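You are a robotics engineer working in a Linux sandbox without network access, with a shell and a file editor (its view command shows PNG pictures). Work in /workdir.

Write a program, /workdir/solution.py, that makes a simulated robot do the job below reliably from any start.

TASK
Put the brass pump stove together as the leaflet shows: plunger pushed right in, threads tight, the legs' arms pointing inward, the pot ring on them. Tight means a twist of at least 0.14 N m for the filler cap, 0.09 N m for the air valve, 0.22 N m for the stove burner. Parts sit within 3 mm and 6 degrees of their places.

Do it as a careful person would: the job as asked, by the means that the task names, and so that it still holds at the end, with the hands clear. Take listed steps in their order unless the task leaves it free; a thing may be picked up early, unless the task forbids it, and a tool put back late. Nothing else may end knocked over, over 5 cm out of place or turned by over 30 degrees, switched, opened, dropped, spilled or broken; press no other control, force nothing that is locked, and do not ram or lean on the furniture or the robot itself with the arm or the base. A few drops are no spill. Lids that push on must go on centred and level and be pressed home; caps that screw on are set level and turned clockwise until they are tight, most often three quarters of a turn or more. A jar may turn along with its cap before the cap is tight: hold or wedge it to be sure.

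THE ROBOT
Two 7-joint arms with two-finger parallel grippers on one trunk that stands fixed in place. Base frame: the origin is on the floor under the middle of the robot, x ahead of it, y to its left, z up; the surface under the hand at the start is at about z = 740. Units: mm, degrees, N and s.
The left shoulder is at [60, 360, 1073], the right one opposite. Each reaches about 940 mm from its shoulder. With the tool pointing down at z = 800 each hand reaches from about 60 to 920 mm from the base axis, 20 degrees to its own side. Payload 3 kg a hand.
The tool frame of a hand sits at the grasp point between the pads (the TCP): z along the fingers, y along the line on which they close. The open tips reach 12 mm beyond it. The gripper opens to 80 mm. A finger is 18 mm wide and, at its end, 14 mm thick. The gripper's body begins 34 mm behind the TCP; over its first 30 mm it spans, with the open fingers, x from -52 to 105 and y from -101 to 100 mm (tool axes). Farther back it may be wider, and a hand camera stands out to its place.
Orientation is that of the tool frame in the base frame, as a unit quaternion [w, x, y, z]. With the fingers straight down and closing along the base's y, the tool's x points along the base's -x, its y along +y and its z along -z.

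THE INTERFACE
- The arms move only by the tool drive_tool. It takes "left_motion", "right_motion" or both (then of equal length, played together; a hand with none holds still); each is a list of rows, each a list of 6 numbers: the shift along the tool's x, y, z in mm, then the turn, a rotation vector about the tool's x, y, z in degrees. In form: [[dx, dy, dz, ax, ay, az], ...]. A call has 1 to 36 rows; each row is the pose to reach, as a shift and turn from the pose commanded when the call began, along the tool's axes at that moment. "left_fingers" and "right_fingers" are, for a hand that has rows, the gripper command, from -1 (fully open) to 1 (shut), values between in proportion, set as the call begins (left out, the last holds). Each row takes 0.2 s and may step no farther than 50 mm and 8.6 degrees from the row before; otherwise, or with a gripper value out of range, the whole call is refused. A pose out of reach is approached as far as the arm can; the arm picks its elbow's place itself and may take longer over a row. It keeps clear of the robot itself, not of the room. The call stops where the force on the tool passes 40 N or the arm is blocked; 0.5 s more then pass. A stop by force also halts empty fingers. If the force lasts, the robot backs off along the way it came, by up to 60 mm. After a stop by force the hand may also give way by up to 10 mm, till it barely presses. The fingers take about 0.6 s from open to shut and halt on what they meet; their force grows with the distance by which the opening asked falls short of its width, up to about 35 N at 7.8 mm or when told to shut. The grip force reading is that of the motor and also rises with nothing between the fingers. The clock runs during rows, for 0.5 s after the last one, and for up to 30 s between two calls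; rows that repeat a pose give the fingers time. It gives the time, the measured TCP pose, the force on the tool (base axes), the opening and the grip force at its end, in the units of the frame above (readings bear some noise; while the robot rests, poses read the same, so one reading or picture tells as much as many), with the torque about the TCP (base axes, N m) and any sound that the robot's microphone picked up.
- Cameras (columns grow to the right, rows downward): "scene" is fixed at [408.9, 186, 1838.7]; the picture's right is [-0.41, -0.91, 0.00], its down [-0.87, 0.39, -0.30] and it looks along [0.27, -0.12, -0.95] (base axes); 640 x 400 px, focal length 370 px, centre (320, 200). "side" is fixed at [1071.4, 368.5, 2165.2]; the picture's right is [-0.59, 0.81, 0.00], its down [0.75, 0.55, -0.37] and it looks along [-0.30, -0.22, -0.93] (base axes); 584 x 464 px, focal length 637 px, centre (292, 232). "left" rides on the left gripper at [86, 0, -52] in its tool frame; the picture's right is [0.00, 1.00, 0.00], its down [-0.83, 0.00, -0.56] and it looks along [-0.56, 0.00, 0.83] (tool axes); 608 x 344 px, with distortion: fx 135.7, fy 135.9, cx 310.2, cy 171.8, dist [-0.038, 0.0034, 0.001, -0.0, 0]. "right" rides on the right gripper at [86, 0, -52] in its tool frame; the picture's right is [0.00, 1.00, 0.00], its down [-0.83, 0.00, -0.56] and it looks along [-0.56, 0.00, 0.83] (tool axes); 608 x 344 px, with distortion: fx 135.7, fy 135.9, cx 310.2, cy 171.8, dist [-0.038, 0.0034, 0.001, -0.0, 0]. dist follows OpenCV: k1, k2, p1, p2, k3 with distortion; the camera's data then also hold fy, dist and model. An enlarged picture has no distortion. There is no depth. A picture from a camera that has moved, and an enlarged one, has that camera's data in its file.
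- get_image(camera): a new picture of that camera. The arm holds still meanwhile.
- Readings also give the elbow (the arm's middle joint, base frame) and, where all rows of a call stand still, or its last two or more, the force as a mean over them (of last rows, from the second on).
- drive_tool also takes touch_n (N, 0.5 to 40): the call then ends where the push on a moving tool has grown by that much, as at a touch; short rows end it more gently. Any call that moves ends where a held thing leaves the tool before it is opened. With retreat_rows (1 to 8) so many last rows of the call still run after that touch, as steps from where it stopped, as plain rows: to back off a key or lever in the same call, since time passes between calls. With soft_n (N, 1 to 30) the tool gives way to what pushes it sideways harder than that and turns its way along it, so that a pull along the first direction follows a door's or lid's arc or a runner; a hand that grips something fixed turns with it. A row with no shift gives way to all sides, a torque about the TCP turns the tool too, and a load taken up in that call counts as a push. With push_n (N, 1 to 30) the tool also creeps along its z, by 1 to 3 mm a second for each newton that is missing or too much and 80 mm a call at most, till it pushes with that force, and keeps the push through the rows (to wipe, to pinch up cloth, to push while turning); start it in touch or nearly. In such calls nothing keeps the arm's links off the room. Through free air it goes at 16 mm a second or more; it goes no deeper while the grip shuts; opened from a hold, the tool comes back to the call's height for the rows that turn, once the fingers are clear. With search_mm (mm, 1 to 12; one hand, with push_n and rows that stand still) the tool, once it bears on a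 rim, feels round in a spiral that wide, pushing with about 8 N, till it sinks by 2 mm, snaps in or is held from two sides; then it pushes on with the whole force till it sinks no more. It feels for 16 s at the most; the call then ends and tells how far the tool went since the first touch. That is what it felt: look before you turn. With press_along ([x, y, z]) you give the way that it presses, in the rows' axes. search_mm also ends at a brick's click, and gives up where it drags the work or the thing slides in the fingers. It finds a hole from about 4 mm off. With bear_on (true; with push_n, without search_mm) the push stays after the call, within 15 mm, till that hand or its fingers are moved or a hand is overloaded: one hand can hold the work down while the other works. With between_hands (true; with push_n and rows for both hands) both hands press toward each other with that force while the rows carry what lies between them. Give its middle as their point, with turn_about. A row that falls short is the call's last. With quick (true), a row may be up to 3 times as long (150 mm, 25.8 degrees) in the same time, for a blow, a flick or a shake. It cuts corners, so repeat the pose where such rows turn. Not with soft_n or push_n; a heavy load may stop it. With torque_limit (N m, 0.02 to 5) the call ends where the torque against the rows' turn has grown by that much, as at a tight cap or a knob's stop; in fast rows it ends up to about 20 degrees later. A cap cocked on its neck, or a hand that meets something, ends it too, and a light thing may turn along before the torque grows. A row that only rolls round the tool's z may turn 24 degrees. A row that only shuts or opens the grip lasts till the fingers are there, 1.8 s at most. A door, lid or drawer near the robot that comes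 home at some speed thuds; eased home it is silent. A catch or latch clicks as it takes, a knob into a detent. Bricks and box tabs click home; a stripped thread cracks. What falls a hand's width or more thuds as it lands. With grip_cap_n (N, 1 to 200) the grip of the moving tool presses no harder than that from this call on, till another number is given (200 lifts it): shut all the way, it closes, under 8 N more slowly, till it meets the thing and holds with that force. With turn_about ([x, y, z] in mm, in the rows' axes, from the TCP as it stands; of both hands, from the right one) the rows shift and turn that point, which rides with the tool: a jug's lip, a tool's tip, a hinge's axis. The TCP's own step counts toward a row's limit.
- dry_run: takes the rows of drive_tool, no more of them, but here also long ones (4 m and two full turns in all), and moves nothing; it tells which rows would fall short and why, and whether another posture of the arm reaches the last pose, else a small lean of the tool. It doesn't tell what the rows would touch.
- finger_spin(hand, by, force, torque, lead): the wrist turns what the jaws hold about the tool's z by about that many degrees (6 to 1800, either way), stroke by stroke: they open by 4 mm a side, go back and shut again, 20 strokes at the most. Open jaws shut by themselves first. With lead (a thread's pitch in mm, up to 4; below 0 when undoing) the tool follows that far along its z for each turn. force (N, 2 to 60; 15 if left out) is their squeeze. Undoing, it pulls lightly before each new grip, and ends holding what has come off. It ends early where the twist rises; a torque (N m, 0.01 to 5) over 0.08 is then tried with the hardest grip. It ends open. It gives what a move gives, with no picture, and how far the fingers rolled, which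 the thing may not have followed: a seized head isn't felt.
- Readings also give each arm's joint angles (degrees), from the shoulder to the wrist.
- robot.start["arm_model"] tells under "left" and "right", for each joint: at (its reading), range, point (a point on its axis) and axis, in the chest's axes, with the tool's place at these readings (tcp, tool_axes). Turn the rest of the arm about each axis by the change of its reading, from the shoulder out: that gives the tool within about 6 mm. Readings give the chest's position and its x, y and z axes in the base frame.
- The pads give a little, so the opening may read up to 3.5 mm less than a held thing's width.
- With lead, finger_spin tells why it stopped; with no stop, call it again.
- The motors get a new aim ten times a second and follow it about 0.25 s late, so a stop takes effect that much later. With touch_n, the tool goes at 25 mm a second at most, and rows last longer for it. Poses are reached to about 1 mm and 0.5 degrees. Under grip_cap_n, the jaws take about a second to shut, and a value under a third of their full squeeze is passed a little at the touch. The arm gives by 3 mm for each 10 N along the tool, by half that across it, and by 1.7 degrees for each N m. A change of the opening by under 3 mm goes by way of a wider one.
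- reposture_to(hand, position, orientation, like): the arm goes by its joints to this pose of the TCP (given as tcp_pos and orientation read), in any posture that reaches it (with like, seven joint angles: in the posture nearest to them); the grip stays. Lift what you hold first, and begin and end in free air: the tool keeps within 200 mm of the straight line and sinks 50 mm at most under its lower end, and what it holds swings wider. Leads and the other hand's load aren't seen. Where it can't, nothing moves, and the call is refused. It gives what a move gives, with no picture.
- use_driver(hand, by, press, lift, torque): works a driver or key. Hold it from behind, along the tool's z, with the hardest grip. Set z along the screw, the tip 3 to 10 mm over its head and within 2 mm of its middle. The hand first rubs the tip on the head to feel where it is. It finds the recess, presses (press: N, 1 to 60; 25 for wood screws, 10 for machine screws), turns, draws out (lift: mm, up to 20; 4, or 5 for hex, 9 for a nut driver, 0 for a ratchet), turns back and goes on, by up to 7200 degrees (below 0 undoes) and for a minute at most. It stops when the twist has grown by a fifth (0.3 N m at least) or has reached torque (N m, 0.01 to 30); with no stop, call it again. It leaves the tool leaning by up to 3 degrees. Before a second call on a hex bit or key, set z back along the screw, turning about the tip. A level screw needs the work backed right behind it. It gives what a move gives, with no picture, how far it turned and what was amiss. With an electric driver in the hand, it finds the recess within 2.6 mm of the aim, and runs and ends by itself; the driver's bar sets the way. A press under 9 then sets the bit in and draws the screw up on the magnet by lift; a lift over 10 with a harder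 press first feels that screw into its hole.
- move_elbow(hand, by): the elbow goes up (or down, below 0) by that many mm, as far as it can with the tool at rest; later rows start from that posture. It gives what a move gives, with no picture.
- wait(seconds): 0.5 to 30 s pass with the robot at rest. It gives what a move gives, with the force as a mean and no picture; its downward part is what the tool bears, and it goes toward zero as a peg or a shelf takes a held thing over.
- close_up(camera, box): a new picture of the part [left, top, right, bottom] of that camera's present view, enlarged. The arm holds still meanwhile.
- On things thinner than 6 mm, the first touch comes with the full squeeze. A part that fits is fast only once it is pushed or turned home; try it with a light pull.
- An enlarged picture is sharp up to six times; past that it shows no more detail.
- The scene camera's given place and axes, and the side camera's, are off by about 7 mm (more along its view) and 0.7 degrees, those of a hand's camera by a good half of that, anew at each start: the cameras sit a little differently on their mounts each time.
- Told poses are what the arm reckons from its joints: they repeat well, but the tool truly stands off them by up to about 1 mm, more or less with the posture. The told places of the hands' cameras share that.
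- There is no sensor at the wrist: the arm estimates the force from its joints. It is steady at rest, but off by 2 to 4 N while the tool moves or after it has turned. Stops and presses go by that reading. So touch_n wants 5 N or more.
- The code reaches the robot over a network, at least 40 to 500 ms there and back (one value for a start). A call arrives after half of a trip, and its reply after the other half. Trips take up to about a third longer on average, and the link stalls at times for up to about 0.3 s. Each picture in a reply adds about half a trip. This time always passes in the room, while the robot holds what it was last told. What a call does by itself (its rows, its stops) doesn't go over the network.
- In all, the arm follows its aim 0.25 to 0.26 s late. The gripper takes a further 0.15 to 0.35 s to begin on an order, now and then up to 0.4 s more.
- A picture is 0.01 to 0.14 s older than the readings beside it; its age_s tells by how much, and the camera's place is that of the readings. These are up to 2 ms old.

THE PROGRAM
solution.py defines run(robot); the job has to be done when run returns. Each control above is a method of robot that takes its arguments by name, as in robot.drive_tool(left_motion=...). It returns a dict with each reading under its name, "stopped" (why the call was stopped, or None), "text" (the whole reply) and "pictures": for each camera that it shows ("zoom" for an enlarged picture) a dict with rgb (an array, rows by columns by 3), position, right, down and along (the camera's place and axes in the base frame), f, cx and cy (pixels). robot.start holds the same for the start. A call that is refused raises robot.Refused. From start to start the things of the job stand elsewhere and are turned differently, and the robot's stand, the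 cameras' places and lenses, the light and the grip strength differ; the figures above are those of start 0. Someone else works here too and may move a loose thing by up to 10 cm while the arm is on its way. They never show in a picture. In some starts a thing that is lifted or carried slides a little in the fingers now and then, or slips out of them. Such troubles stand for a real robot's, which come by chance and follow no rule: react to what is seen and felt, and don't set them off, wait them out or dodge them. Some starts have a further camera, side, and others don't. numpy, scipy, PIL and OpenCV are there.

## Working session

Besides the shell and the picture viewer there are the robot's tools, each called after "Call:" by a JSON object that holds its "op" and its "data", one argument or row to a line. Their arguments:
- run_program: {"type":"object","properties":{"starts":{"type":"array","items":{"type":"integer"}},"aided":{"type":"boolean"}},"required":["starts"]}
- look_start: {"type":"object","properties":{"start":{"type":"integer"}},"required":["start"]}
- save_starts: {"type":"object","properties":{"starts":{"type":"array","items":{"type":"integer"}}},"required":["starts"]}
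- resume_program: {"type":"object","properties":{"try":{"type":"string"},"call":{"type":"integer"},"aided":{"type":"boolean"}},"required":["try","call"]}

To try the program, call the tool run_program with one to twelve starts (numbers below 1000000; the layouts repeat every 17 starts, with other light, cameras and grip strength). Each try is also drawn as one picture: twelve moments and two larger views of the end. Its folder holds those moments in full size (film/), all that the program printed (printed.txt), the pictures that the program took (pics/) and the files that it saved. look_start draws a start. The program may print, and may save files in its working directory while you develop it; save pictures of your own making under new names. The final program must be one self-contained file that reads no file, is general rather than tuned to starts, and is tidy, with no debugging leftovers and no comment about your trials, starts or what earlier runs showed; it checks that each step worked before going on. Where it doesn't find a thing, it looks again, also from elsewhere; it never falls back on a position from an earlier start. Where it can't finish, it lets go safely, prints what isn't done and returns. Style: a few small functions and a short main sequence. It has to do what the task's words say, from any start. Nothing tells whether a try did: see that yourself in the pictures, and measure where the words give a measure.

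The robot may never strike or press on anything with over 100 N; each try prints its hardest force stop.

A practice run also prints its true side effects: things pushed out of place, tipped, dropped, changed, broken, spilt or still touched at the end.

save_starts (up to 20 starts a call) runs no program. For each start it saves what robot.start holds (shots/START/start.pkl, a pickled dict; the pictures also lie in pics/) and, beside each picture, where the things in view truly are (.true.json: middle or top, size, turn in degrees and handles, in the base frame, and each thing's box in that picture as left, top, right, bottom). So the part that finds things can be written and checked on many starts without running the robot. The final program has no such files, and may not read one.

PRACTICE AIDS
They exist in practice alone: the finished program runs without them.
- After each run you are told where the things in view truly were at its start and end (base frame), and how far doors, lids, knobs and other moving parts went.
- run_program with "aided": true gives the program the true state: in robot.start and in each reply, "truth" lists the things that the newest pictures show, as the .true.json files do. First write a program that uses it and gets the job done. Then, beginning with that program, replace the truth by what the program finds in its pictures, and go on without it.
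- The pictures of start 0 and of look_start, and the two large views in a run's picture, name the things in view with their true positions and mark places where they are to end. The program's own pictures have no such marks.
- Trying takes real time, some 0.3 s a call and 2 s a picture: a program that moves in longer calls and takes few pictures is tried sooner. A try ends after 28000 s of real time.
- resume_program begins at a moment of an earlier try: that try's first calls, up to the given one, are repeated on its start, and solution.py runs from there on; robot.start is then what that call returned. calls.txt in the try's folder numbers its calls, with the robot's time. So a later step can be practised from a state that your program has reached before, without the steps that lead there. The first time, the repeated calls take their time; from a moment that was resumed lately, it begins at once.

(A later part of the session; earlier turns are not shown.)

```bash
cd /workdir; cat src/h_plan.py; cat src/c_parts.py
```

```text
# ---------------------------------------------------------------- planning

BODY = np.array([[(-26, 0, -70), (26, 107, -31)], [(-36, 0, -144), (36, 107, -66)], [(-54, 0, -74), (-26, 25, -32)],
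                 [(26, 0, -100), (73, 25, -52)], [(63, 0, -75), (109, 25, -31)]])
HAND = Shape(*(box(x0, x1, -y1, y1, z0, z1) for (x0, _, z0), (x1, y1, z1) in BODY), spacing=9)
WRIST = np.array([(0, 0, -165, 58), (0, 0, -215, 58)])
FOREARM = np.array([(0, 0, 0, 70), (0, -75, 0, 75), (-80, -65, 0, 68), (-160, -40, 0, 70), (-240, 0, 0, 72),
                    (-320, 0, 0, 72)])
STAND_OFF, WAYS_OUT = 45, [(0, 0, 1, 0, 0, 0), (-1.2, 0, 1, 0, 0.13, 0)]
DETOURS = sorted(product((0, -80, -160), (0, -120, 120), range(0, 331, 30)), key=lambda way: np.abs(way) @ [2, 2, 1])
EASINGS = sorted((cost + back / 2, spare, margin, back) for back in (0, 1.5, 3, 4.5)
                 for cost, spare, margin in ((0, 16, 9), (1, 16, 4), (4, 8, 1.5)))


def hand_boxes(width, opening, margin):
    """Lower and upper corners, in the tool's x, |y| and z, of the boxes in which the hand and its fingers move."""
    inner, outer = width / 2, opening / 2
    fingers = [[(-9, inner, -6), (9, outer + 14.5, 12 - margin)], [(-10, inner + 8, -15), (10, outer + 22, -6)],
               [(-10, inner + 13, -34), (10, outer + 30, -15)]]
    return np.r_[fingers, BODY] + [[-margin], [margin]]


def any_within(boxes, points):
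    x, y, z = points.T
    near = (z < boxes[:, 1, 2].max()) & (np.abs(y) < boxes[:, 1, 1].max()) & (np.abs(x - 27) < 110)
    folded = np.c_[x[near], np.abs(y[near]), z[near]][:, None]
    return ((folded >= boxes[:, 0]) & (folded <= boxes[:, 1])).all(2).any()


def risen(pose, way, rise):
    return about(pose[:3, 3], as_pose(np.multiply(way or WAYS_OUT[0], rise))) @ pose


class Obstacles:
    """All that an arm has to keep clear of, but for the things named."""

    def __init__(self, room, arm, *without, alone=False):
        self.alone = alone or not arm.other.load
        (_, palm), *fingers = arm.other.screens(parked=self.alone)
        shapes = [*as_screens(known(*without)), (HAND, palm), *fingers]
        points = np.concatenate([room.clutter, *(apply(pose, shape.skin) for shape, pose in shapes)])
        self.points = points[np.argsort(points[:, 2])]
        self.tree, self.walls, self.arm = cKDTree(points), room.walls, arm

    def admit(self, pose, boxes, must_reach=True):
        posture = self.arm.posture(pose)
        if must_reach and np.isinf(posture.strain):
            return False
        corners = apply(pose, [(x, sign * high[1], z) for low, high in boxes
                               for x, sign, z in product((low[0], high[0]), (1, -1), (low[2], high[2]))])
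        balls = np.r_[apply(pose, WRIST[:, :3]), apply(posture.forearm, FOREARM[:, :3])]
        radii, lowest = np.r_[WRIST[:, 3], FOREARM[:, 3]], corners[:, 2].min()
        across = np.r_[corners[:, 1], balls[:, 1] - radii, balls[:, 1] + radii]
        high_enough = self.points[np.searchsorted(self.points[:, 2], max(lowest, TABLE + 3)):]
        return (min(lowest, (balls[:, 2] - radii).min()) > TABLE
                and self.walls[0] < across.min() and across.max() < self.walls[1]
                and not any_within(boxes, apply(inv(pose), high_enough))
                and (self.tree.query(balls, distance_upper_bound=81)[0] > radii).all())

    def way_out(self, pose, boxes, reach=0):
        """The way on which the hand can rise from a pose, straight or out from under something; else None."""
        return next((way for way in WAYS_OUT if all(self.admit(risen(pose, way, rise), boxes, rise <= reach)
                                                    for rise in range(15, 166, 30))), None)

    def let_in(self, pose, boxes):
        """Whether the hand can come to a pose along its own axis, and leave it upward."""
        near = [pose @ shift(z=-back) for back in (0, 20, STAND_OFF)]
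        return (all(self.admit(p, boxes) for p in near) and self.way_out(near[2], boxes)
                and self.way_out(pose if self.alone else near[2], boxes, STAND_OFF))

    def clear_of(self, points, margin):
        return self.tree.query(points, distance_upper_bound=abs(margin))[0].min() >= margin


@dataclass(eq=False)
class Goal:
    """A pose for a thing, in the room or on a `base`, to be come at from `way` mm back along an axis of its own."""
    at: np.ndarray
    way: float = 6
    cost: float = 0
    axis: tuple = (0, 0, 1)
    base: Thing = None
    sides: tuple = (1, -1)

    @property
    def pose(self):
        return self.base.pose @ self.at if self.base else self.at

    def short_by(self, way):
        return self.pose @ shift(*np.multiply(way, self.axis))

    def hover(self):
        return shift(z=25) @ self.short_by(self.way) if self.way else self.pose


@dataclass
class Grasp:
    """The tool's pose in the frame of the thing that it takes."""
    arm: Arm
    at: np.ndarray
    width: float
    cost: float
    skew: float = 0
    opening: float = 80


def awkwardness(arm, pose):
    posture, lean = arm.posture(pose), angle(pose[:3, 2], -UP)
    crossing = max(-arm.sign * pose[1, 3] - 60, 0)
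    return 4 * posture.strain + (min(lean, 40) / 30) ** 2 + lean / 90 + (posture.roll / 150) ** 2 + (crossing / 70) ** 4


def grasps(thing, goals, arms):
    """All grasps that the arms reach and that need no upturned hand at the goals, the easiest first."""
    found, ups = [], np.array([goal.pose[2, :3] for goal in goals])
    for grip in thing.grips:
        fingers = hand_boxes(grip.width + 3, grip.width + 16, 0)
        for side, pitch in product(grip.sides, grip.pitches):
            at = grip.at @ turn(z=side) @ DOWN @ turn(y=pitch) @ shift(grip.aside, 0, -grip.back) @ inv(PADS)
            upturned = max((thing.pose @ at)[2, 2], (ups @ at[:3, 2]).min()) > 0.2
            if upturned or any_within(fingers, apply(inv(at), thing.shape.skin)):
                continue
            for arm, skew in product(arms, grip.skews):
                pose = turn(z=skew) @ at
                failures = sum(np.abs(as_row(inv(miss) @ thing.pose @ pose)).max() < 20 for miss in thing.misses)
                cost = grip.cost + abs(pitch) / 12 + (pitch / 30) ** 2 + abs(skew) / 6 + 3 * failures ** 2
                found.append(Grasp(arm, pose, grip.width, cost + awkwardness(arm, thing.pose @ pose), skew))
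    return sorted((grasp for grasp in found if grasp.cost < 60), key=lambda grasp: grasp.cost)


def eased(grasp, thing, obstacles):
    """The grasp, made shallower or less open as far as its surroundings demand; None if that does not help."""
    for cost, spare, margin, back in EASINGS:
        at, opening = grasp.at @ shift(z=-back), grasp.width + spare + abs(grasp.skew) / 3
        if obstacles.let_in(thing.pose @ at, hand_boxes(grasp.width, opening, margin)):
            return replace(grasp, at=at, cost=grasp.cost + cost, opening=opening)
    return None


def best_goal(grasp, thing, goals, obstacles, margin):
    """The cost and the easiest of the goals to which a grasp can bring the thing."""
    def cost(goal):
        pose = goal.pose @ grasp.at
        droop = cross(apply(goal.pose, thing.shape.middle) - pose[:3, 3], UP) @ pose[:3, 1]
        return goal.cost + awkwardness(grasp.arm, pose) + abs(droop) / 10

    boxes = hand_boxes(grasp.width, grasp.width + 12, margin)
    priced = [(cost(goal), goal) for goal in goals if grasp.arm.sign in goal.sides]
    for total, goal in sorted(priced, key=lambda pair: pair[0]):
        poses = [goal.hover(), *(goal.short_by(goal.way * k / 3) for k in (1, 2, 3))]
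        if (total < 60 and obstacles.let_in(goal.pose @ grasp.at, boxes)
                and all(obstacles.admit(pose @ grasp.at, boxes) for pose in poses)):
            return total, goal
    return np.inf, None


def plan(room, thing, goals, *without):
    """The easiest grasp by a free hand that both takes the thing and brings it to one of the goals, or None."""
    arms = [arm for arm in room.arms if not arm.load]
    now = {arm: Obstacles(room, arm, thing, *without) for arm in arms}
    later = {arm: Obstacles(room, arm, thing, *thing.riders, *without, alone=True) for arm in arms}
    best, least, bound = None, np.inf, np.inf
    for raw in takewhile(lambda grasp: grasp.cost < bound, grasps(thing, goals, arms)):
        grasp = eased(raw, thing, now[raw.arm])
        total = grasp.cost + best_goal(grasp, thing, goals, later[raw.arm], 3)[0] if grasp else np.inf
        if total < least:
            best, least, bound = grasp, total, min(total, grasp.cost + 2.5)
    return best


def raised(arm, pose, way, height):
    """The pose lifted to a height, or as far toward it as the arm easily reaches."""
    poses = (risen(pose, way, rise) for rise in np.arange(height - pose[2, 3], 1, -15))
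    return next((lifted for lifted in poses if arm.posture(lifted).strain < max(arm.posture(pose).strain, 0.8)), pose)


def route(room, arm, goal, step):
    """Poses that lead up, over or round all that is in the way, and down to the goal."""
    obstacles = Obstacles(room, arm, arm.load)
    exits = [(pose, obstacles.way_out(pose, hand_boxes(arm.width, arm.width, 1))) for pose in (arm.pose, goal)]

    def free(start, end, margin, load_margin):
        boxes = hand_boxes(arm.width, arm.width, margin)
        return all((not arm.load or obstacles.clear_of(apply(pose @ arm.hold, arm.load.shape.shell), load_margin))
                   and obstacles.admit(pose, boxes) and obstacles.admit(shift(z=-margin) @ pose, boxes, False)
                   for pose in arm.line(start, end, 14 if arm.load else 20)[:-1])

    for margin, (*aside, rise) in product((18, 6, -3), DETOURS):
        height = min(arm.pose[2, 3], goal[2, 3]) + rise
        first, last = (raised(arm, pose, way, height) for pose, way in exits)
        between = [first, *arm.line(first, last, 20)]
        middle = between[len(between) // 2]
        middle = shift(*aside, max(height - middle[2, 3], 0)) @ middle
        if (all(free(*ends, margin, max(margin + 6, 6)) for ends in ((middle, last), (middle, first)))
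                and all(free(*ends, min(margin, 0), min(margin, 2)) for ends in ((arm.pose, first), (last, goal)))):
            corners = [arm.pose, first, middle, last, goal]
            return [pose for a, b in zip(corners, corners[1:]) if a is not b
                    for pose in arm.line(a, b, step) + [b] * (b is not middle)]
    raise Trouble(f"there is no free way for the {arm.side} arm")


def travel(room, arm, goal):
    """Moves an arm through free air, with the other one out of its way."""
    if goal is not arm.home and not arm.other.load and distance(arm.other.pose[:3, 3], arm.other.home[:3, 3]) > 20:
        travel(room, arm.other, arm.other.home)
    arm.raise_elbow()
    if arm.follow(route(room, arm, goal, 28 if arm.load else 42)):
        raise Trouble(f"the {arm.side} arm was stopped on its way")
    if np.abs(as_row(inv(goal) @ arm.pose)).max() > 10:
        raise Trouble(f"the {arm.side} arm fell short of its goal")


# ---------------------------------------------------------------- the stove and its boards

ANY_SIDE, ANY_PITCH, FLIP = range(0, 360, 15), range(-84, 85, 6), turn(x=180)
SIDEWAYS, STEEP = np.arange(60, 121, 6), range(-36, 37, 12)
SOCKETS, NECK = [turn(z=a) @ shift(90) for a in (60, 180, 300)], turn(z=-120) @ shift(56.1)
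DISC = {"tilts": (0, 180), "leanings": (28, 75, 152, 105)}
HOLDERS, BOARD = [shift(108, y) for y in (20, -40, -100)], box(-134.4, 134.4, -119.4, 119.4, 0, 12)


@dataclass
class Grip:
    """Where the pads may sit on a thing, from which sides of its axis and how much pitched against it.

    The hand may come in askew by the `skews`, which the thing takes up by turning as the fingers shut.
    It stays `back` mm short, to pinch with its tips what lies flat, and `aside` mm off centre where room is scarce.
    """
    at: np.ndarray
    width: float
    sides: tuple = ANY_SIDE
    pitches: tuple = ANY_PITCH
    cost: float = 0
    skews: tuple = (0,)
    back: float = 0
    aside: float = 0


def round_grips(width, from_above, from_below):
    return [Grip(shift(z=from_above), width), Grip(shift(z=from_below) @ FLIP, width, pitches=range(-24, 85, 6)),
            Grip(shift(z=from_above), width, pitches=range(-33, -14, 3), cost=6, aside=5)]


@dataclass
class Thread:
    """Its turns and lead, the twist that is tight, the opening that clears the part, and how far it has got."""
    turns: float
    lead: float
    tight: float
    opening: float
    to_go: float = 0
    felt_tight: bool = False


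@dataclass(eq=False)
class Thing:
    """It looks the same again after `period` degrees, lies still at the `tilts` and may lean at the `leanings`.

    Its `seat` is in the tank's frame. It meets the stove `entry` mm before it gets there, and has `play` mm there.
    The `misses` are the tool's poses at which taking it has failed.
    """
    name: str
    shape: Shape
    grips: list = ()
    seat: np.ndarray = None
    entry: float = 0
    spins: tuple = ANY_SIDE
    thread: Thread = None
    colour: str = None
    play: float = 2.5
    period: float = 0
    tilts: tuple = (0,)
    leanings: tuple = ()
    pose: np.ndarray = None
    riders: tuple = ()
    misses: tuple = ()
    in_doubt: bool = True

    @property
    def middle(self):
        return apply(self.pose, self.shape.middle)

    @property
    def points(self):
        return apply(self.pose, self.shape.shell)

    def move_to(self, pose):
        """Notes a new pose, for the thing and for all that rides on it."""
        for rider in self.riders:
            rider.pose = pose @ inv(self.pose) @ rider.pose
        self.pose = pose


TANK = Thing("tank", Shape(
    Solid([(0, 9.6), (78.4, 9.6), (80.5, 10.5), (81.4, 12.6), (81.4, 52.9), (79.6, 55.6), (62, 69.4), (30, 79), (0, 82)],
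          polygon(96)),
    Solid([(0, 75), (8.55, 75), (8.55, 100), (3.5, 100), (3.5, 116), (0, 116)], SLIM), rod(9.6, 60, 88, SLIM, NECK),
    Solid([(0, 70), (11.9, 70), (11.9, 108), (10, 108), (8, 106), (8, 75), (0, 75)], SLIM, shift(z=35) @ turn(y=90)),
    *(Solid([(0, 0), (6.8, 0), (6.8, 58), (5.5, 58), (3.6, 56.6), (3.6, 24), (0, 24)], SQUARE, at) for at in SOCKETS),
    spacing=3),
    [Grip(shift(99, 0, 37), 23.8, (0, 180), STEEP), *(Grip(at @ shift(3, 0, 50), 13.6, (0, 180), STEEP) for at in SOCKETS)],
    colour="brass", period=360)
CAP = Thing("filler cap", Shape(
    Solid([(0, 9), (10, 9), (10, 1.6), (11.6, 0), (15, 0), (15, 13), (6.75, 13), (6.75, 22), (4.55, 22), (2.85, 20.3),
           (2.85, 13), (0, 13)])),
    round_grips(30, 9, 6.5), NECK @ shift(z=79.5), 8.5, thread=Thread(3, 1.5, 0.14, 40), colour="brass",
    tilts=(0, 180), leanings=(28, 134, 90))
VALVE = Thing("air valve", Shape(
    Solid([(0, 0), (2.5, 0), (2.5, 8.2), (6, 8.2), (6, 11.5), (0, 11.5)], SLIM),
    rod(1, -1.65, 1.65, [(4.7, -8.5), (13.6, -1.9), (13.6, 7.5), (-13.6, 7.5), (-13.6, -1.9), (-4.7, -8.5)],
        shift(z=20) @ turn(x=90)), spacing=1),
    [Grip(shift(z=21.5), 3.6, (0, 180)), Grip(shift(z=24), 3.6, (0, 180), cost=1, skews=range(-32, 33, 8)),
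     Grip(shift(z=22.5), 27.2, (90, 270), cost=4),
     Grip(shift(z=22.5), 27.2, (90, 270), (*SIDEWAYS, *-SIDEWAYS), back=3),
     *(Grip(shift(z=13.7) @ turn(x=face), 27.5, (0, 180), STEEP, cost=22, back=2) for face in (104, -104))],
    NECK @ shift(z=93.3), 8.2, thread=Thread(3, 1, 0.09, 36), colour="steel", period=180, tilts=(0, 104), leanings=(70,))
PLUNGER = Thing("pump plunger", Shape(
    Solid([(0, 0), (5.5, 0), (7.4, 2.5), (7.4, 9.8), (2.6, 9.8), (2.6, 58), (5, 58), (7.4, 60.5), (7.4, 70), (10.8, 70),
           (10.8, 88), (8.5, 91), (0, 91)], SLIM)),
    [Grip(shift(z=82.5), 21.6, pitches=(90, -90)), Grip(shift(z=82.5), 21.6, pitches=(66, 78, 102, 114), cost=9),
     Grip(shift(z=82.5), 21.6, pitches=(-66, -78, -102, -114), cost=9),
     *(Grip(shift(z=z), width, pitches=(90, -90), cost=22, back=back) for z, width, back in ((8, 14.8, 0), (46, 5.2, 1)))],
    shift(38, 0, 35) @ turn(y=90), 70, tilts=(88,))
DISH = Thing("spirit dish", Shape(Solid([(4.3, 0), (21, 0), (24, 2.8), (24, 11.9), (21.4, 11.9), (21.4, 2), (4.3, 2)])),
             round_grips(48, 9, 3), shift(z=100), 16, colour="brass", **DISC)
BURNER = Thing("burner", Shape(
    Solid([(0, 13), (3.6, 13), (3.6, 1.6), (5.2, 0), (9.8, 0), (9.8, 14.4), (7.3, 14.4), (7.3, 23.4), (0, 23.4)], SLIM),
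    Solid([(0, 43), (23.7, 43), (23.7, 46), (19.9, 46), (19.9, 58.2), (17.5, 60.5), (12, 60.5), (12, 66.3), (10.3, 67.8),
           (0, 67.8)])),
    [Grip(shift(z=55.4), 39.8, pitches=(0,)), Grip(shift(z=44.5), 47.4, cost=1), Grip(shift(z=6) @ FLIP, 19),
     *(Grip(shift(z=34) @ turn(x=face), 67.8, (0, 180), cost=20, back=3) for face in (90, -90))],
    shift(z=103), 13, thread=Thread(4, 1.25, 0.22, 58), tilts=(0, 180), leanings=(73, 100, 45, 135))
RING = Thing("flame ring", Shape(Solid([(21.1, 0), (24.9, 0), (27.3, 7.5), (27.3, 17.9), (24.3, 17.9)])),
             round_grips(54.6, 13, 9), shift(z=149), 14.5, colour="black", **DISC)
SPREADER = Thing("flame spreader", Shape(
    Solid([(0, 8), (12.3, 8), (12.3, 1.5), (13.8, 0), (16, 0), (16, 13.8), (9, 16.2), (0, 17)])),
    round_grips(32, 13.4, 6.5), shift(z=163.5), 7.3, colour="steel", **DISC)
LEG = Shape(Solid([(0, 0), (2, 0), (3.4, 2), (3.4, 169), (2, 173), (0, 173)], SQUARE), box(-50, 0, -3.4, 3.4, 157, 164),
            spacing=2)
LEG_GRIPS = [Grip(shift(z=158), 6.8, (0, 180)), Grip(shift(z=135), 6.8, (90, 270), range(-54, 55, 6), 3),
             *(Grip(shift(z=z), 6.8, range(0, 360, 90), pitches, cost, back=3) for z, pitches, cost in (
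                 (100, -SIDEWAYS, 0), (65, -SIDEWAYS, 2), (25, -SIDEWAYS, 4), (25, SIDEWAYS, 6), (90, SIDEWAYS, 20))),
             *(Grip(shift(-32, 0, 160.5) @ turn(x=face), 7, (0, 180), STEEP, 35, back=3) for face in (90, -90))]
LEGS = [Thing(f"leg {k + 1}", LEG, LEG_GRIPS, at @ shift(z=24), 34, (0,), colour="black", play=7, period=360,
              tilts=(90, -90)) for k, at in enumerate(SOCKETS)]
POT_RING = Thing("pot ring", Shape(
    Solid([(63.1, 0), (76.9, 0), (76.9, 9), (63.1, 9)], polygon(96)),
    *(box(64, 77, -2.5, 2.5, 8.7, 12.8, turn(z=a)) for a in range(0, 360, 60)), spacing=3),
    [Grip(turn(z=a) @ shift(70, 0, 5), 14.2, (90, 270), (0, -15, 15, -30, 30)) for a in range(0, 360, 20) if a % 60],
    shift(z=188), 9, range(0, 360, 60), colour="steel", period=60, leanings=(8,))
BURNER_BOARD = Thing("burner board", Shape(
    BOARD, *(rod(10, 11, 42, SQUARE, at) for at in HOLDERS), box(-110, -78, -44, -38, 11, 22),
    box(-110, -78, 31, 37, 11, 25.6), *(box(x, x + 4.6, -44, -38, 11, 27.8) for x in (-110, -82.6)),
    *(box(x, x + 4.6, 31, 37, 25, 30.6) for x in (-106.4, -86.2)), spacing=3),
    [Grip(shift(-94, y, 23.4), 6, (0, 180), (0,)) for y in (-41, 34)], period=360)
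GRATE_BOARD = Thing("grate board", Shape(
    BOARD, box(-21, 111, 31, 39, 11, 22), box(-21, 111, -39, -31, 11, 22),
    Solid([(3.2, 11), (9, 11), (9, 24), (3.2, 24)], SLIM, shift(-92)), spacing=3), period=360)

PARTS = [CAP, VALVE, PLUNGER, DISH, BURNER, RING, SPREADER, *LEGS, POT_RING]
SMALL_PARTS = [RING, DISH, BURNER, SPREADER, CAP, VALVE]
BOARDS = [BURNER_BOARD, GRATE_BOARD]
THINGS = [*BOARDS, TANK, *PARTS]
```

```bash
cd /workdir; cat src/i_look.py; cat src/e_arm.py; cat dev/ed.py; cat dev/build.py
```

```text
# ---------------------------------------------------------------- looking

STATIONS = [(550, 110, -12, 0), (710, 130, -10, 12), (720, 350, 8, 12), (550, 360, 10, 0)]
OTHER_STATIONS = [(630, 20, 0, 5), (740, 40, -20, 16), (780, 240, 0, 15), (620, 250, 0, 0), (640, 390, 0, 5)]
ON_BURNER_BOARD = {PLUNGER: shift(-94, 39.5, 33) @ turn(x=90),
                   **{leg: at @ shift(0.5, 0, 12) @ turn(y=-2) for leg, at in zip(LEGS, HOLDERS)}}


def station(arm, x, y, yaw, lean):
    """The tool's pose that puts its camera high over a place on its own side."""
    return upright(x, arm.sign * y, TABLE + 340, arm.sign * yaw) @ turn(y=-lean) @ shift(*-MOUNT[:3, 3])


def survey(robot):
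    """Looks over the table with both hands and calibrates their cameras. Gives the room and the wide shots."""
    arms, wide, far, fingers = [Arm(robot, "left"), Arm(robot, "right")], [], [], {}
    for arm, other in (arms, arms[::-1]):
        arm.other = other
        other.glide(other.home, 45)
        for place in STATIONS:
            arm.glide(station(arm, *place), 45)
            wide.append((arm, arm.panorama()))
            far.append((arm, Shot(arm.enlarge((310, 202), 220), arm.pose @ arm.mount)))
        fingers[arm] = arm.enlarge((310, 236), 180)
    calibrate(wide + far, fingers)
    shots = [shot for _, shot in wide]
    return Room(arms, shots), shots


def viewpoints(room, arm, thing):
    """Two poses from which the hand's camera sees the thing well and from different sides."""
    obstacles, boxes, found = Obstacles(room, arm), hand_boxes(0, 80, 20), []
    for offset in product((-220, -150, -80, -10), (-150, -80, 0, 80, 150), (150, 210, 280)):
        eye = thing.middle + offset + UP * thing.shape.radius / 2
        pose = upright(*eye) @ shift(*-MOUNT[:3, 3])
        if offset[0] > -offset[2] and all(obstacles.admit(shift(z=z) @ pose, boxes) for z in (0, -20)):
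            hidden = sum(shape.hides(apply(inv(at), thing.points), apply(inv(at), eye)).mean()
                         for shape, at in screens_near(thing, thing.pose))
            found.append((np.linalg.norm(offset) / 60 + 3 * arm.posture(pose).strain + 8 * hidden, unit(offset), pose))
    if len(found) < 2:
        raise Trouble(f"there is no view of the {thing.name}")
    pair = min(combinations(found, 2), key=lambda p: p[0][0] + p[1][0] + max(50 - angle(p[0][1], p[1][1]), 0) / 6)
    return sorted((pose for *_, pose in pair), key=lambda pose: distance(pose[:3, 3], arm.pose[:3, 3]))


def likeliest(thing, pose, shots, reach):
    """The best fit of a thing near a pose, lying that way or any other."""
    step, middle = 1.2 + thing.shape.radius / 50, apply(pose, thing.shape.middle)
    fits = best_fits(thing, [shift(z=z) @ pose for z in (0, -4, 4, -8, 8)], shots, reach, step, 1)
    for tilt in thing.tilts + thing.leanings:
        fits += best_fits(thing, resting_poses(thing, middle, tilt), shots, reach, step, 2)
    fits = respun_fits(thing, fits, shots)
    if thing in PARTS and all(fit.share < 0.55 for fit in fits):
        fits += tumbled_fits(thing, middle, shots, reach)
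    return max(fits, key=lambda fit: fit.merit, default=Fit(pose, 0, 0))


def inspect(room, thing):
    """Looks closely from two sides at where the thing should be, and notes how it lies if it is there."""
    arm, shots = min(room.arms, key=lambda arm: (bool(arm.load), distance(arm.shoulder, thing.middle))), []
    reach = 16 + thing.shape.radius / 8
    arm.open_wide()
    for pose in viewpoints(room, arm, thing):
        travel(room, arm, pose)
        shots.append(arm.shoot(thing.points, reach + 8))
    best = likeliest(thing, thing.pose, shots, reach)
    if distance(apply(best.pose, thing.shape.middle), thing.middle) > 8:
        best = likeliest(thing, best.pose, shots, reach)
    screens = screens_near(thing, best.pose)
    singly = [refine(thing.shape, best.pose, [shot], FREE, (0.5,), screens) for shot in shots]
    thing.in_doubt = best.share < 0.42 or any(fit.share < 0.22 and fit.length > best.length / 4 for fit in singly)
    if not thing.in_doubt:
        thing.move_to(settled(thing, best.pose))
    return not thing.in_doubt


def locate(room, thing, shots):
    """Inspects the likeliest places in wide shots till the thing is found."""
    hints = [thing.middle] if thing in known() else []
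    last, thing.pose, tried = thing.pose, None, []
    fits, thing.pose = candidates(room, thing, shots, hints), last
    for fit in fits:
        middle = apply(fit.pose, thing.shape.middle)
        fresh = all(distance(middle, other) > 12 for other in tried)
        if fit.share > 0.3 and len(tried) < 3 and fresh and room.from_edge([middle]) > 4:
            tried.append(middle)
            thing.move_to(fit.pose)
            with suppress(Trouble):
                if inspect(room, thing):
                    return True
    thing.move_to(last)
    return False


def search(room, thing):
    """Looks for a thing from one station after another, beginning near where it last was."""
    last = np.array([700, 0, TABLE]) if thing.pose is None else thing.middle
    for places in (STATIONS, OTHER_STATIONS):
        views, shots = [(arm, station(arm, *place)) for arm in room.arms if not arm.load for place in places], []
        views = [(arm, pose) for arm, pose in views if Obstacles(room, arm).admit(pose, hand_boxes(0, 80, 10))]
        for arm, pose in sorted(views, key=lambda view: distance(view[1][:3, 3], last)):
            arm.open_wide()
            travel(room, arm, pose)
            shots.append(arm.panorama())
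            if len(shots) in (3, len(views)) and locate(room, thing, shots):
                return
    raise Trouble(f"the {thing.name} is nowhere to be seen")


def refind(room, thing):
    with suppress(Trouble):
        if thing.pose is not None and inspect(room, thing):
            return
    search(room, thing)


def find_all(room, shots):
    """Finds the boards, what their holders carry, and then all that is loose."""
    for thing in THINGS:
        thing.pose, thing.riders, thing.misses, thing.in_doubt = None, (), (), True
    find_boards(room, shots)
    for thing, at in ON_BURNER_BOARD.items() if BURNER_BOARD in known() else ():
        pose, leans = BURNER_BOARD.pose @ at, 3 * (thing in LEGS)
        fit = refine(thing.shape, pose, nearest_shots(shots, pose[:3, 3], 4), np.diag([3, 3, 0, leans, leans, 3]),
                     (4, 3, 2, 1, 0.7, 0.5))
        thing.pose, thing.in_doubt = (fit.pose, False) if fit.share > 0.25 else (None, True)
    for thing in 2 * [TANK, POT_RING, *SMALL_PARTS] + [PLUNGER, *LEGS]:
        if thing.pose is None:
            locate(room, thing, shots)
    for thing in THINGS:
        if thing.pose is None:
            with suppress(Trouble):
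                search(room, thing)


def track(thing, shot, pivot, axes, slides, freedom):
    """Corrects the pose of a thing that may have turned about one of the axes and slid a little along two ways."""
    screens, stride = screens_near(thing, thing.pose), np.degrees(3.5 / thing.shape.radius)
    turns = [EYE, *(about(pivot, turn(*k * stride * axis)) for axis in axes for k in range(-6, 7) if k)]
    rough = max((sweep(thing.shape, motion @ thing.pose, [shot], 10, 1.25, screens, slides) for motion in turns),
                key=lambda fit: fit.share)
    stay, jump = (refine(thing.shape, pose, [shot], freedom, screens=screens) for pose in (thing.pose, rough.pose))
    way = distance(*(apply(fit.pose, thing.shape.middle) for fit in (stay, jump)))
    fit = jump if jump.share > stay.share + min(0.02 + 0.02 * way, 0.12) else stay
    if fit.share < 0.28:
        raise Trouble(f"the {thing.name} is not where it was thought to be")
    thing.move_to(fit.pose)


def sight(arm, thing):
    """Corrects the pose of a thing at rest, or in the other hand, by one picture."""
    shot = arm.shoot(thing.points)
    if thing is arm.other.load:
        track(thing, shot, thing.middle, [arm.other.pose[:3, 1]], shot.pose[:3, :2].T, 2 * np.eye(6))
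        arm.other.hold = inv(arm.other.pose) @ thing.pose
    else:
        track(thing, shot, thing.middle, [UP] * bool(thing.period), AXES[:2], FLAT)


def sight_load(arm):
    """Corrects how the load sits in the hand: it may have sunk in the fingers or swung between them."""
    shot, across = arm.shoot(arm.load.points), arm.pose[:3, 1]
    axes = [across, UP] if arm.load is POT_RING else [across]
    freedom = block_diag([0.6 * cross(across, UP), 2 * across, 3 * UP], [*1.5 * AXES, 4 * across])
    track(arm.load, shot, (arm.pose @ PADS)[:3, 3], axes, np.array([across, UP]), freedom)
    arm.hold = inv(arm.pose) @ arm.load.pose


# ---------------------------------------------------------------- arms

DOWN, PADS = turn(y=180), shift(z=3.6)
MOUNT = shift(86.4, 0, -52.5) @ turn(y=-34.2) @ turn(z=90)
FINGER = [box(-8.3, 8.3, 0.1, 9.6, -5.8, 9.7), box(-8.3, 8.3, 9.6, 14.5, -5.8, 9.7),
          rod(1, -8.3, 8.3, [(0.6, -11), (11.9, -11), (-1.3, 9.9), (-9, 9.9)],
              shift(0, 17.2, -15.7) @ turn(z=90) @ turn(x=90))]
ONE_FINGER, PALM = Shape(*FINGER), Shape(box(-30, 30, -102, 102, -100, -32), spacing=4)


class Trouble(Exception):
    """A step has not gone as it should."""


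def finger_places(opening):
    return shift(y=opening / 2), turn(z=180) @ shift(y=opening / 2)


def upright(x, y, z, yaw=0.0):
    """The pose of a tool that points straight down."""
    return shift(x, y, z) @ turn(z=yaw) @ DOWN


def lean_and_yaw(pose):
    lean = unit(np.cross(-UP, pose[:3, 2])) * angle(-UP, pose[:3, 2])
    return np.r_[lean[:2], heading(-(turn(*-lean) @ pose)[:3, 0])]


@dataclass
class Posture:
    forearm: np.ndarray
    roll: float
    swing: float
    strain: float


class Arm:
    """One arm with its gripper, its camera and its latest readings."""

    def __init__(self, robot, side):
        start = robot.start
        self.robot, self.side, self.sign = robot, side, 1 if side == "left" else -1
        self.shoulder = np.add(start["chest position"], start["arm_model"][side]["point"][0])
        self.lens = {key: start["pictures"][side][key] for key in ("f", "cx", "cy", "dist")}
        self.frame = np.array(start["pictures"][side]["rgb"].shape[1::-1])
        self.home = upright(570, 350 * self.sign, 1120)
        self.mount, self.other, self.load, self.hold, self.held_width = MOUNT, None, None, EYE, 0
        self.note(start)

    def ask(self, control, **arguments):
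        try:
            return control(**arguments)
        except self.robot.Refused as refusal:
            raise Trouble(f"the robot refused: {refusal}") from refusal

    def note(self, reply):
        w, *xyz = reply[f"{self.side}_orientation"]
        self.note_pose(as_pose([*reply[f"{self.side}_tcp_pos"], *Rotation.from_quat([*xyz, w]).as_rotvec(degrees=True)]))
        self.width, self.elbow = reply[f"{self.side}_grip_width"], reply[f"{self.side}_elbow"]
        self.twist = -self.pose[:3, 2] @ reply[f"{self.side}_torque"]

    def note_pose(self, pose):
        self.pose = pose
        if self.load:
            self.load.move_to(pose @ self.hold)

    def posture(self, pose):
        """How the arm stands at a pose with its elbow up. The strain is endless where it cannot."""
        z, forward = pose[:3, 2], pose[:3, 3] - 207 * pose[:3, 2] - self.shoulder
        hub = forward
        for _ in range(4):
            hinge = unit(cross(forward, z))
            wrist = hub - 88 * cross(z, hinge)
            span, level = np.linalg.norm(wrist), unit(cross(UP, wrist))
            droop = 12.1 + np.degrees(np.arccos(min((span ** 2 + 392.8 ** 2 - 326.6 ** 2) / (785.6 * span), 1)))
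            forward = apply(turn(*droop * level), wrist / span)
        roll = wrap(np.degrees(np.arctan2(-pose[:3, 0] @ hinge, pose[:3, 1] @ hinge)) + 45 * self.sign)
        bend, side = angle(forward, z), angle(hinge, level)
        used = np.array([(span - 670) / 48, (abs(roll) - 105) / 45, (45 + side / 3 - bend) / 40, (side - 60) / 60])
        forearm = shift(*self.shoulder + wrist)
        forearm[:3, :3] = np.c_[forward, hinge, cross(forward, hinge)]
        return Posture(forearm, roll - 45 * self.sign, heading(wrist),
                       (used.clip(0) ** 2).sum() if used.max() <= 1 else np.inf)

    def line(self, start, goal, step):
        """Poses on the straight way to the goal, turning the way round that the wrist allows."""
        first, last = (np.r_[pose[:3, 3], lean_and_yaw(pose)] for pose in (start, goal))
        a, b = self.posture(start), self.posture(goal)
        expected = first[5] + b.roll + b.swing - a.roll - a.swing
        last[5] = expected + wrap(last[5] - expected)
        change = last - first
        turning = np.hypot(*change[3:5]) + abs(change[5])
        count = int(max(np.linalg.norm(change[:3]) / step, turning / min(step, 7))) + 1
        return [shift(*v[:3]) @ turn(*v[3:5]) @ upright(0, 0, 0, v[5]) for v in np.linspace(first, last, count + 1)[1:]]

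    def drive(self, rows, **options):
        """Plays rows and tells whether they were stopped."""
        reply = self.ask(self.robot.drive_tool, **{f"{self.side}_motion": np.array(rows, float).tolist()}, **options)
        self.note(reply)
        if self.load and self.width < max(self.held_width - 5, self.held_width / 2):
            lost, self.load = self.load, None
            lost.move_to(fallen(lost))
            raise Trouble(f"the {lost.name} has slipped out of the fingers")
        return bool(reply["stopped"])

    def follow(self, poses, **options):
        """Goes through the poses, in as few calls as may be, and tells whether it was stopped."""
        while poses:
            rows = (as_row(inv(self.pose) @ pose) for pose in poses[:36])
            rows = list(takewhile(lambda row: np.linalg.norm(row[3:]) < 150, rows))
            if self.drive(rows, **options):
                return True
            poses = poses[len(rows):]
        return False

    def glide(self, goal, step=8, **options):
        return self.follow(self.line(self.pose, goal, step), **options)

    def raise_elbow(self):
        """Brings an elbow that has drifted sideways back up, where it is clear of the walls."""
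        sideways = turn(z=self.posture(self.pose).swing)[:3, 1] @ (self.elbow - self.shoulder)
        if abs(sideways) > 50:
            self.note(self.ask(self.robot.move_elbow, hand=self.side, by=200))

    def set_fingers(self, opening, force=200):
        self.drive([np.zeros(6)], grip_cap_n=force, **{f"{self.side}_fingers": 1 - min(opening, 80) / 40})

    def open_wide(self):
        if self.width < 70:
            self.set_fingers(80)

    def roll(self, degrees, lead=0.0, **options):
        """Turns the tool about its z, following a thread's lead, and tells how far it got."""
        before, count = self.posture(self.pose).roll, int(abs(degrees) / np.clip(abs(degrees) / 7, 5, 20)) + 1
        self.drive(np.outer(np.arange(1, count + 1) / count, [0, 0, lead / 360, 0, 0, 1]) * degrees, **options)
        return before - self.posture(self.pose).roll

    def screens(self, parked=False):
        """The shapes of the hand with their poses, as it stands or when it is parked."""
        own = [(PALM, EYE), *((ONE_FINGER, at) for at in finger_places(self.width))]
        return [(shape, (self.home if parked else self.pose) @ at) for shape, at in own]

    def enlarge(self, middle, width):
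        """An enlarged picture about a pixel. Its camera's place also gives the steadiest reading of the pose."""
        half = self.frame / 2 * np.clip(width / self.frame[0], 1 / 6, 1)
        middle = np.clip(middle, half, self.frame - half)
        corners = np.r_[middle - half, middle + half].round().astype(int).tolist()
        picture = self.ask(self.robot.close_up, camera=self.side, box=corners)["pictures"]["zoom"]
        axes = Rotation.from_matrix(np.c_[picture["right"], picture["down"], picture["along"]])
        self.note_pose(as_pose([*picture["position"], *axes.as_rotvec(degrees=True)]) @ inv(MOUNT))
        return picture

    def shoot(self, points, margin=10):
        """A shot that frames the points, with so many mm to spare."""
        rays = apply(inv(self.pose @ self.mount), points)[:, None] + margin * np.c_[SQUARE, np.zeros(4)]
        flat = (rays[..., :2] / np.maximum(rays[..., 2:], 20)).reshape(-1, 2)
        squared, (k1, k2, *_) = (flat ** 2).sum(1, keepdims=True), self.lens["dist"]
        pixels = flat * (1 + k1 * squared + k2 * squared ** 2) * self.lens["f"] + [self.lens["cx"], self.lens["cy"]]
        width = (np.ptp(pixels, axis=0) * self.frame[0] / self.frame).max()
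        picture = self.enlarge((pixels.min(0) + pixels.max(0)) / 2, width)
        return Shot(picture, self.pose @ self.mount, self.screens() + self.other.screens() * bool(self.other.load))

    def panorama(self):
        """Four enlarged pictures joined into one wide shot."""
        tiles = [self.enlarge(middle, 156) for middle in product((235, 385), (96, 180))]
        return Shot(joined(tiles, (1140, 650)), self.pose @ self.mount, self.screens())


def sub(f,a,b):
    f='/workdir/src/'+[x for x in __import__('os').listdir('/workdir/src') if x.startswith(f)][0]
    s=open(f).read();assert s.count(a)==1,(f,s.count(a),a);open(f,'w').write(s.replace(a,b))
def func(f,name,new):
    "replace a top-level function or class"
    import re
    f='/workdir/src/'+[x for x in __import__('os').listdir('/workdir/src') if x.startswith(f)][0]
    s=open(f).read();m=re.search(r'^(def|class) '+name+r'\b.*?(?=\n\n\n|\Z)',s,re.S|re.M);assert m,name
    open(f,'w').write((s[:m.start()]+new.strip('\n')+s[m.end():]).replace('\n\n\n\n\n\n','\n\n\n'))
# build.py [final] | [stop=NAME] [resume=RUN:CALL] [limit=SIMSECS] [maxt=TROUBLES] [drop=NAME,NAME] [exp=FILE with experiment(room)]
import sys,glob
o=dict(a.split('=') for a in sys.argv[1:] if '=' in a)
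s=''.join(open(f).read() for f in sorted(glob.glob('/workdir/src/*.py'))).rstrip('\n')+'\n'
if 'final' not in sys.argv:
    r=o.get('resume');s+='\nSTOP=%r\nRESUME=%r\n'%(o.get('stop'),r and (r.split(':')[0],int(r.split(':')[1])))+'LIMIT=%s\nMAXT=%s\nDROP=%r\n'%(o.get('limit',2000),o.get('maxt',6),o.get('drop','').split(','))+open('/workdir/dev/harness.py').read()+(open(o['exp']).read() if 'exp' in o else '')
compile(s,'s','exec');open('/workdir/solution.py','w').write(s)
```

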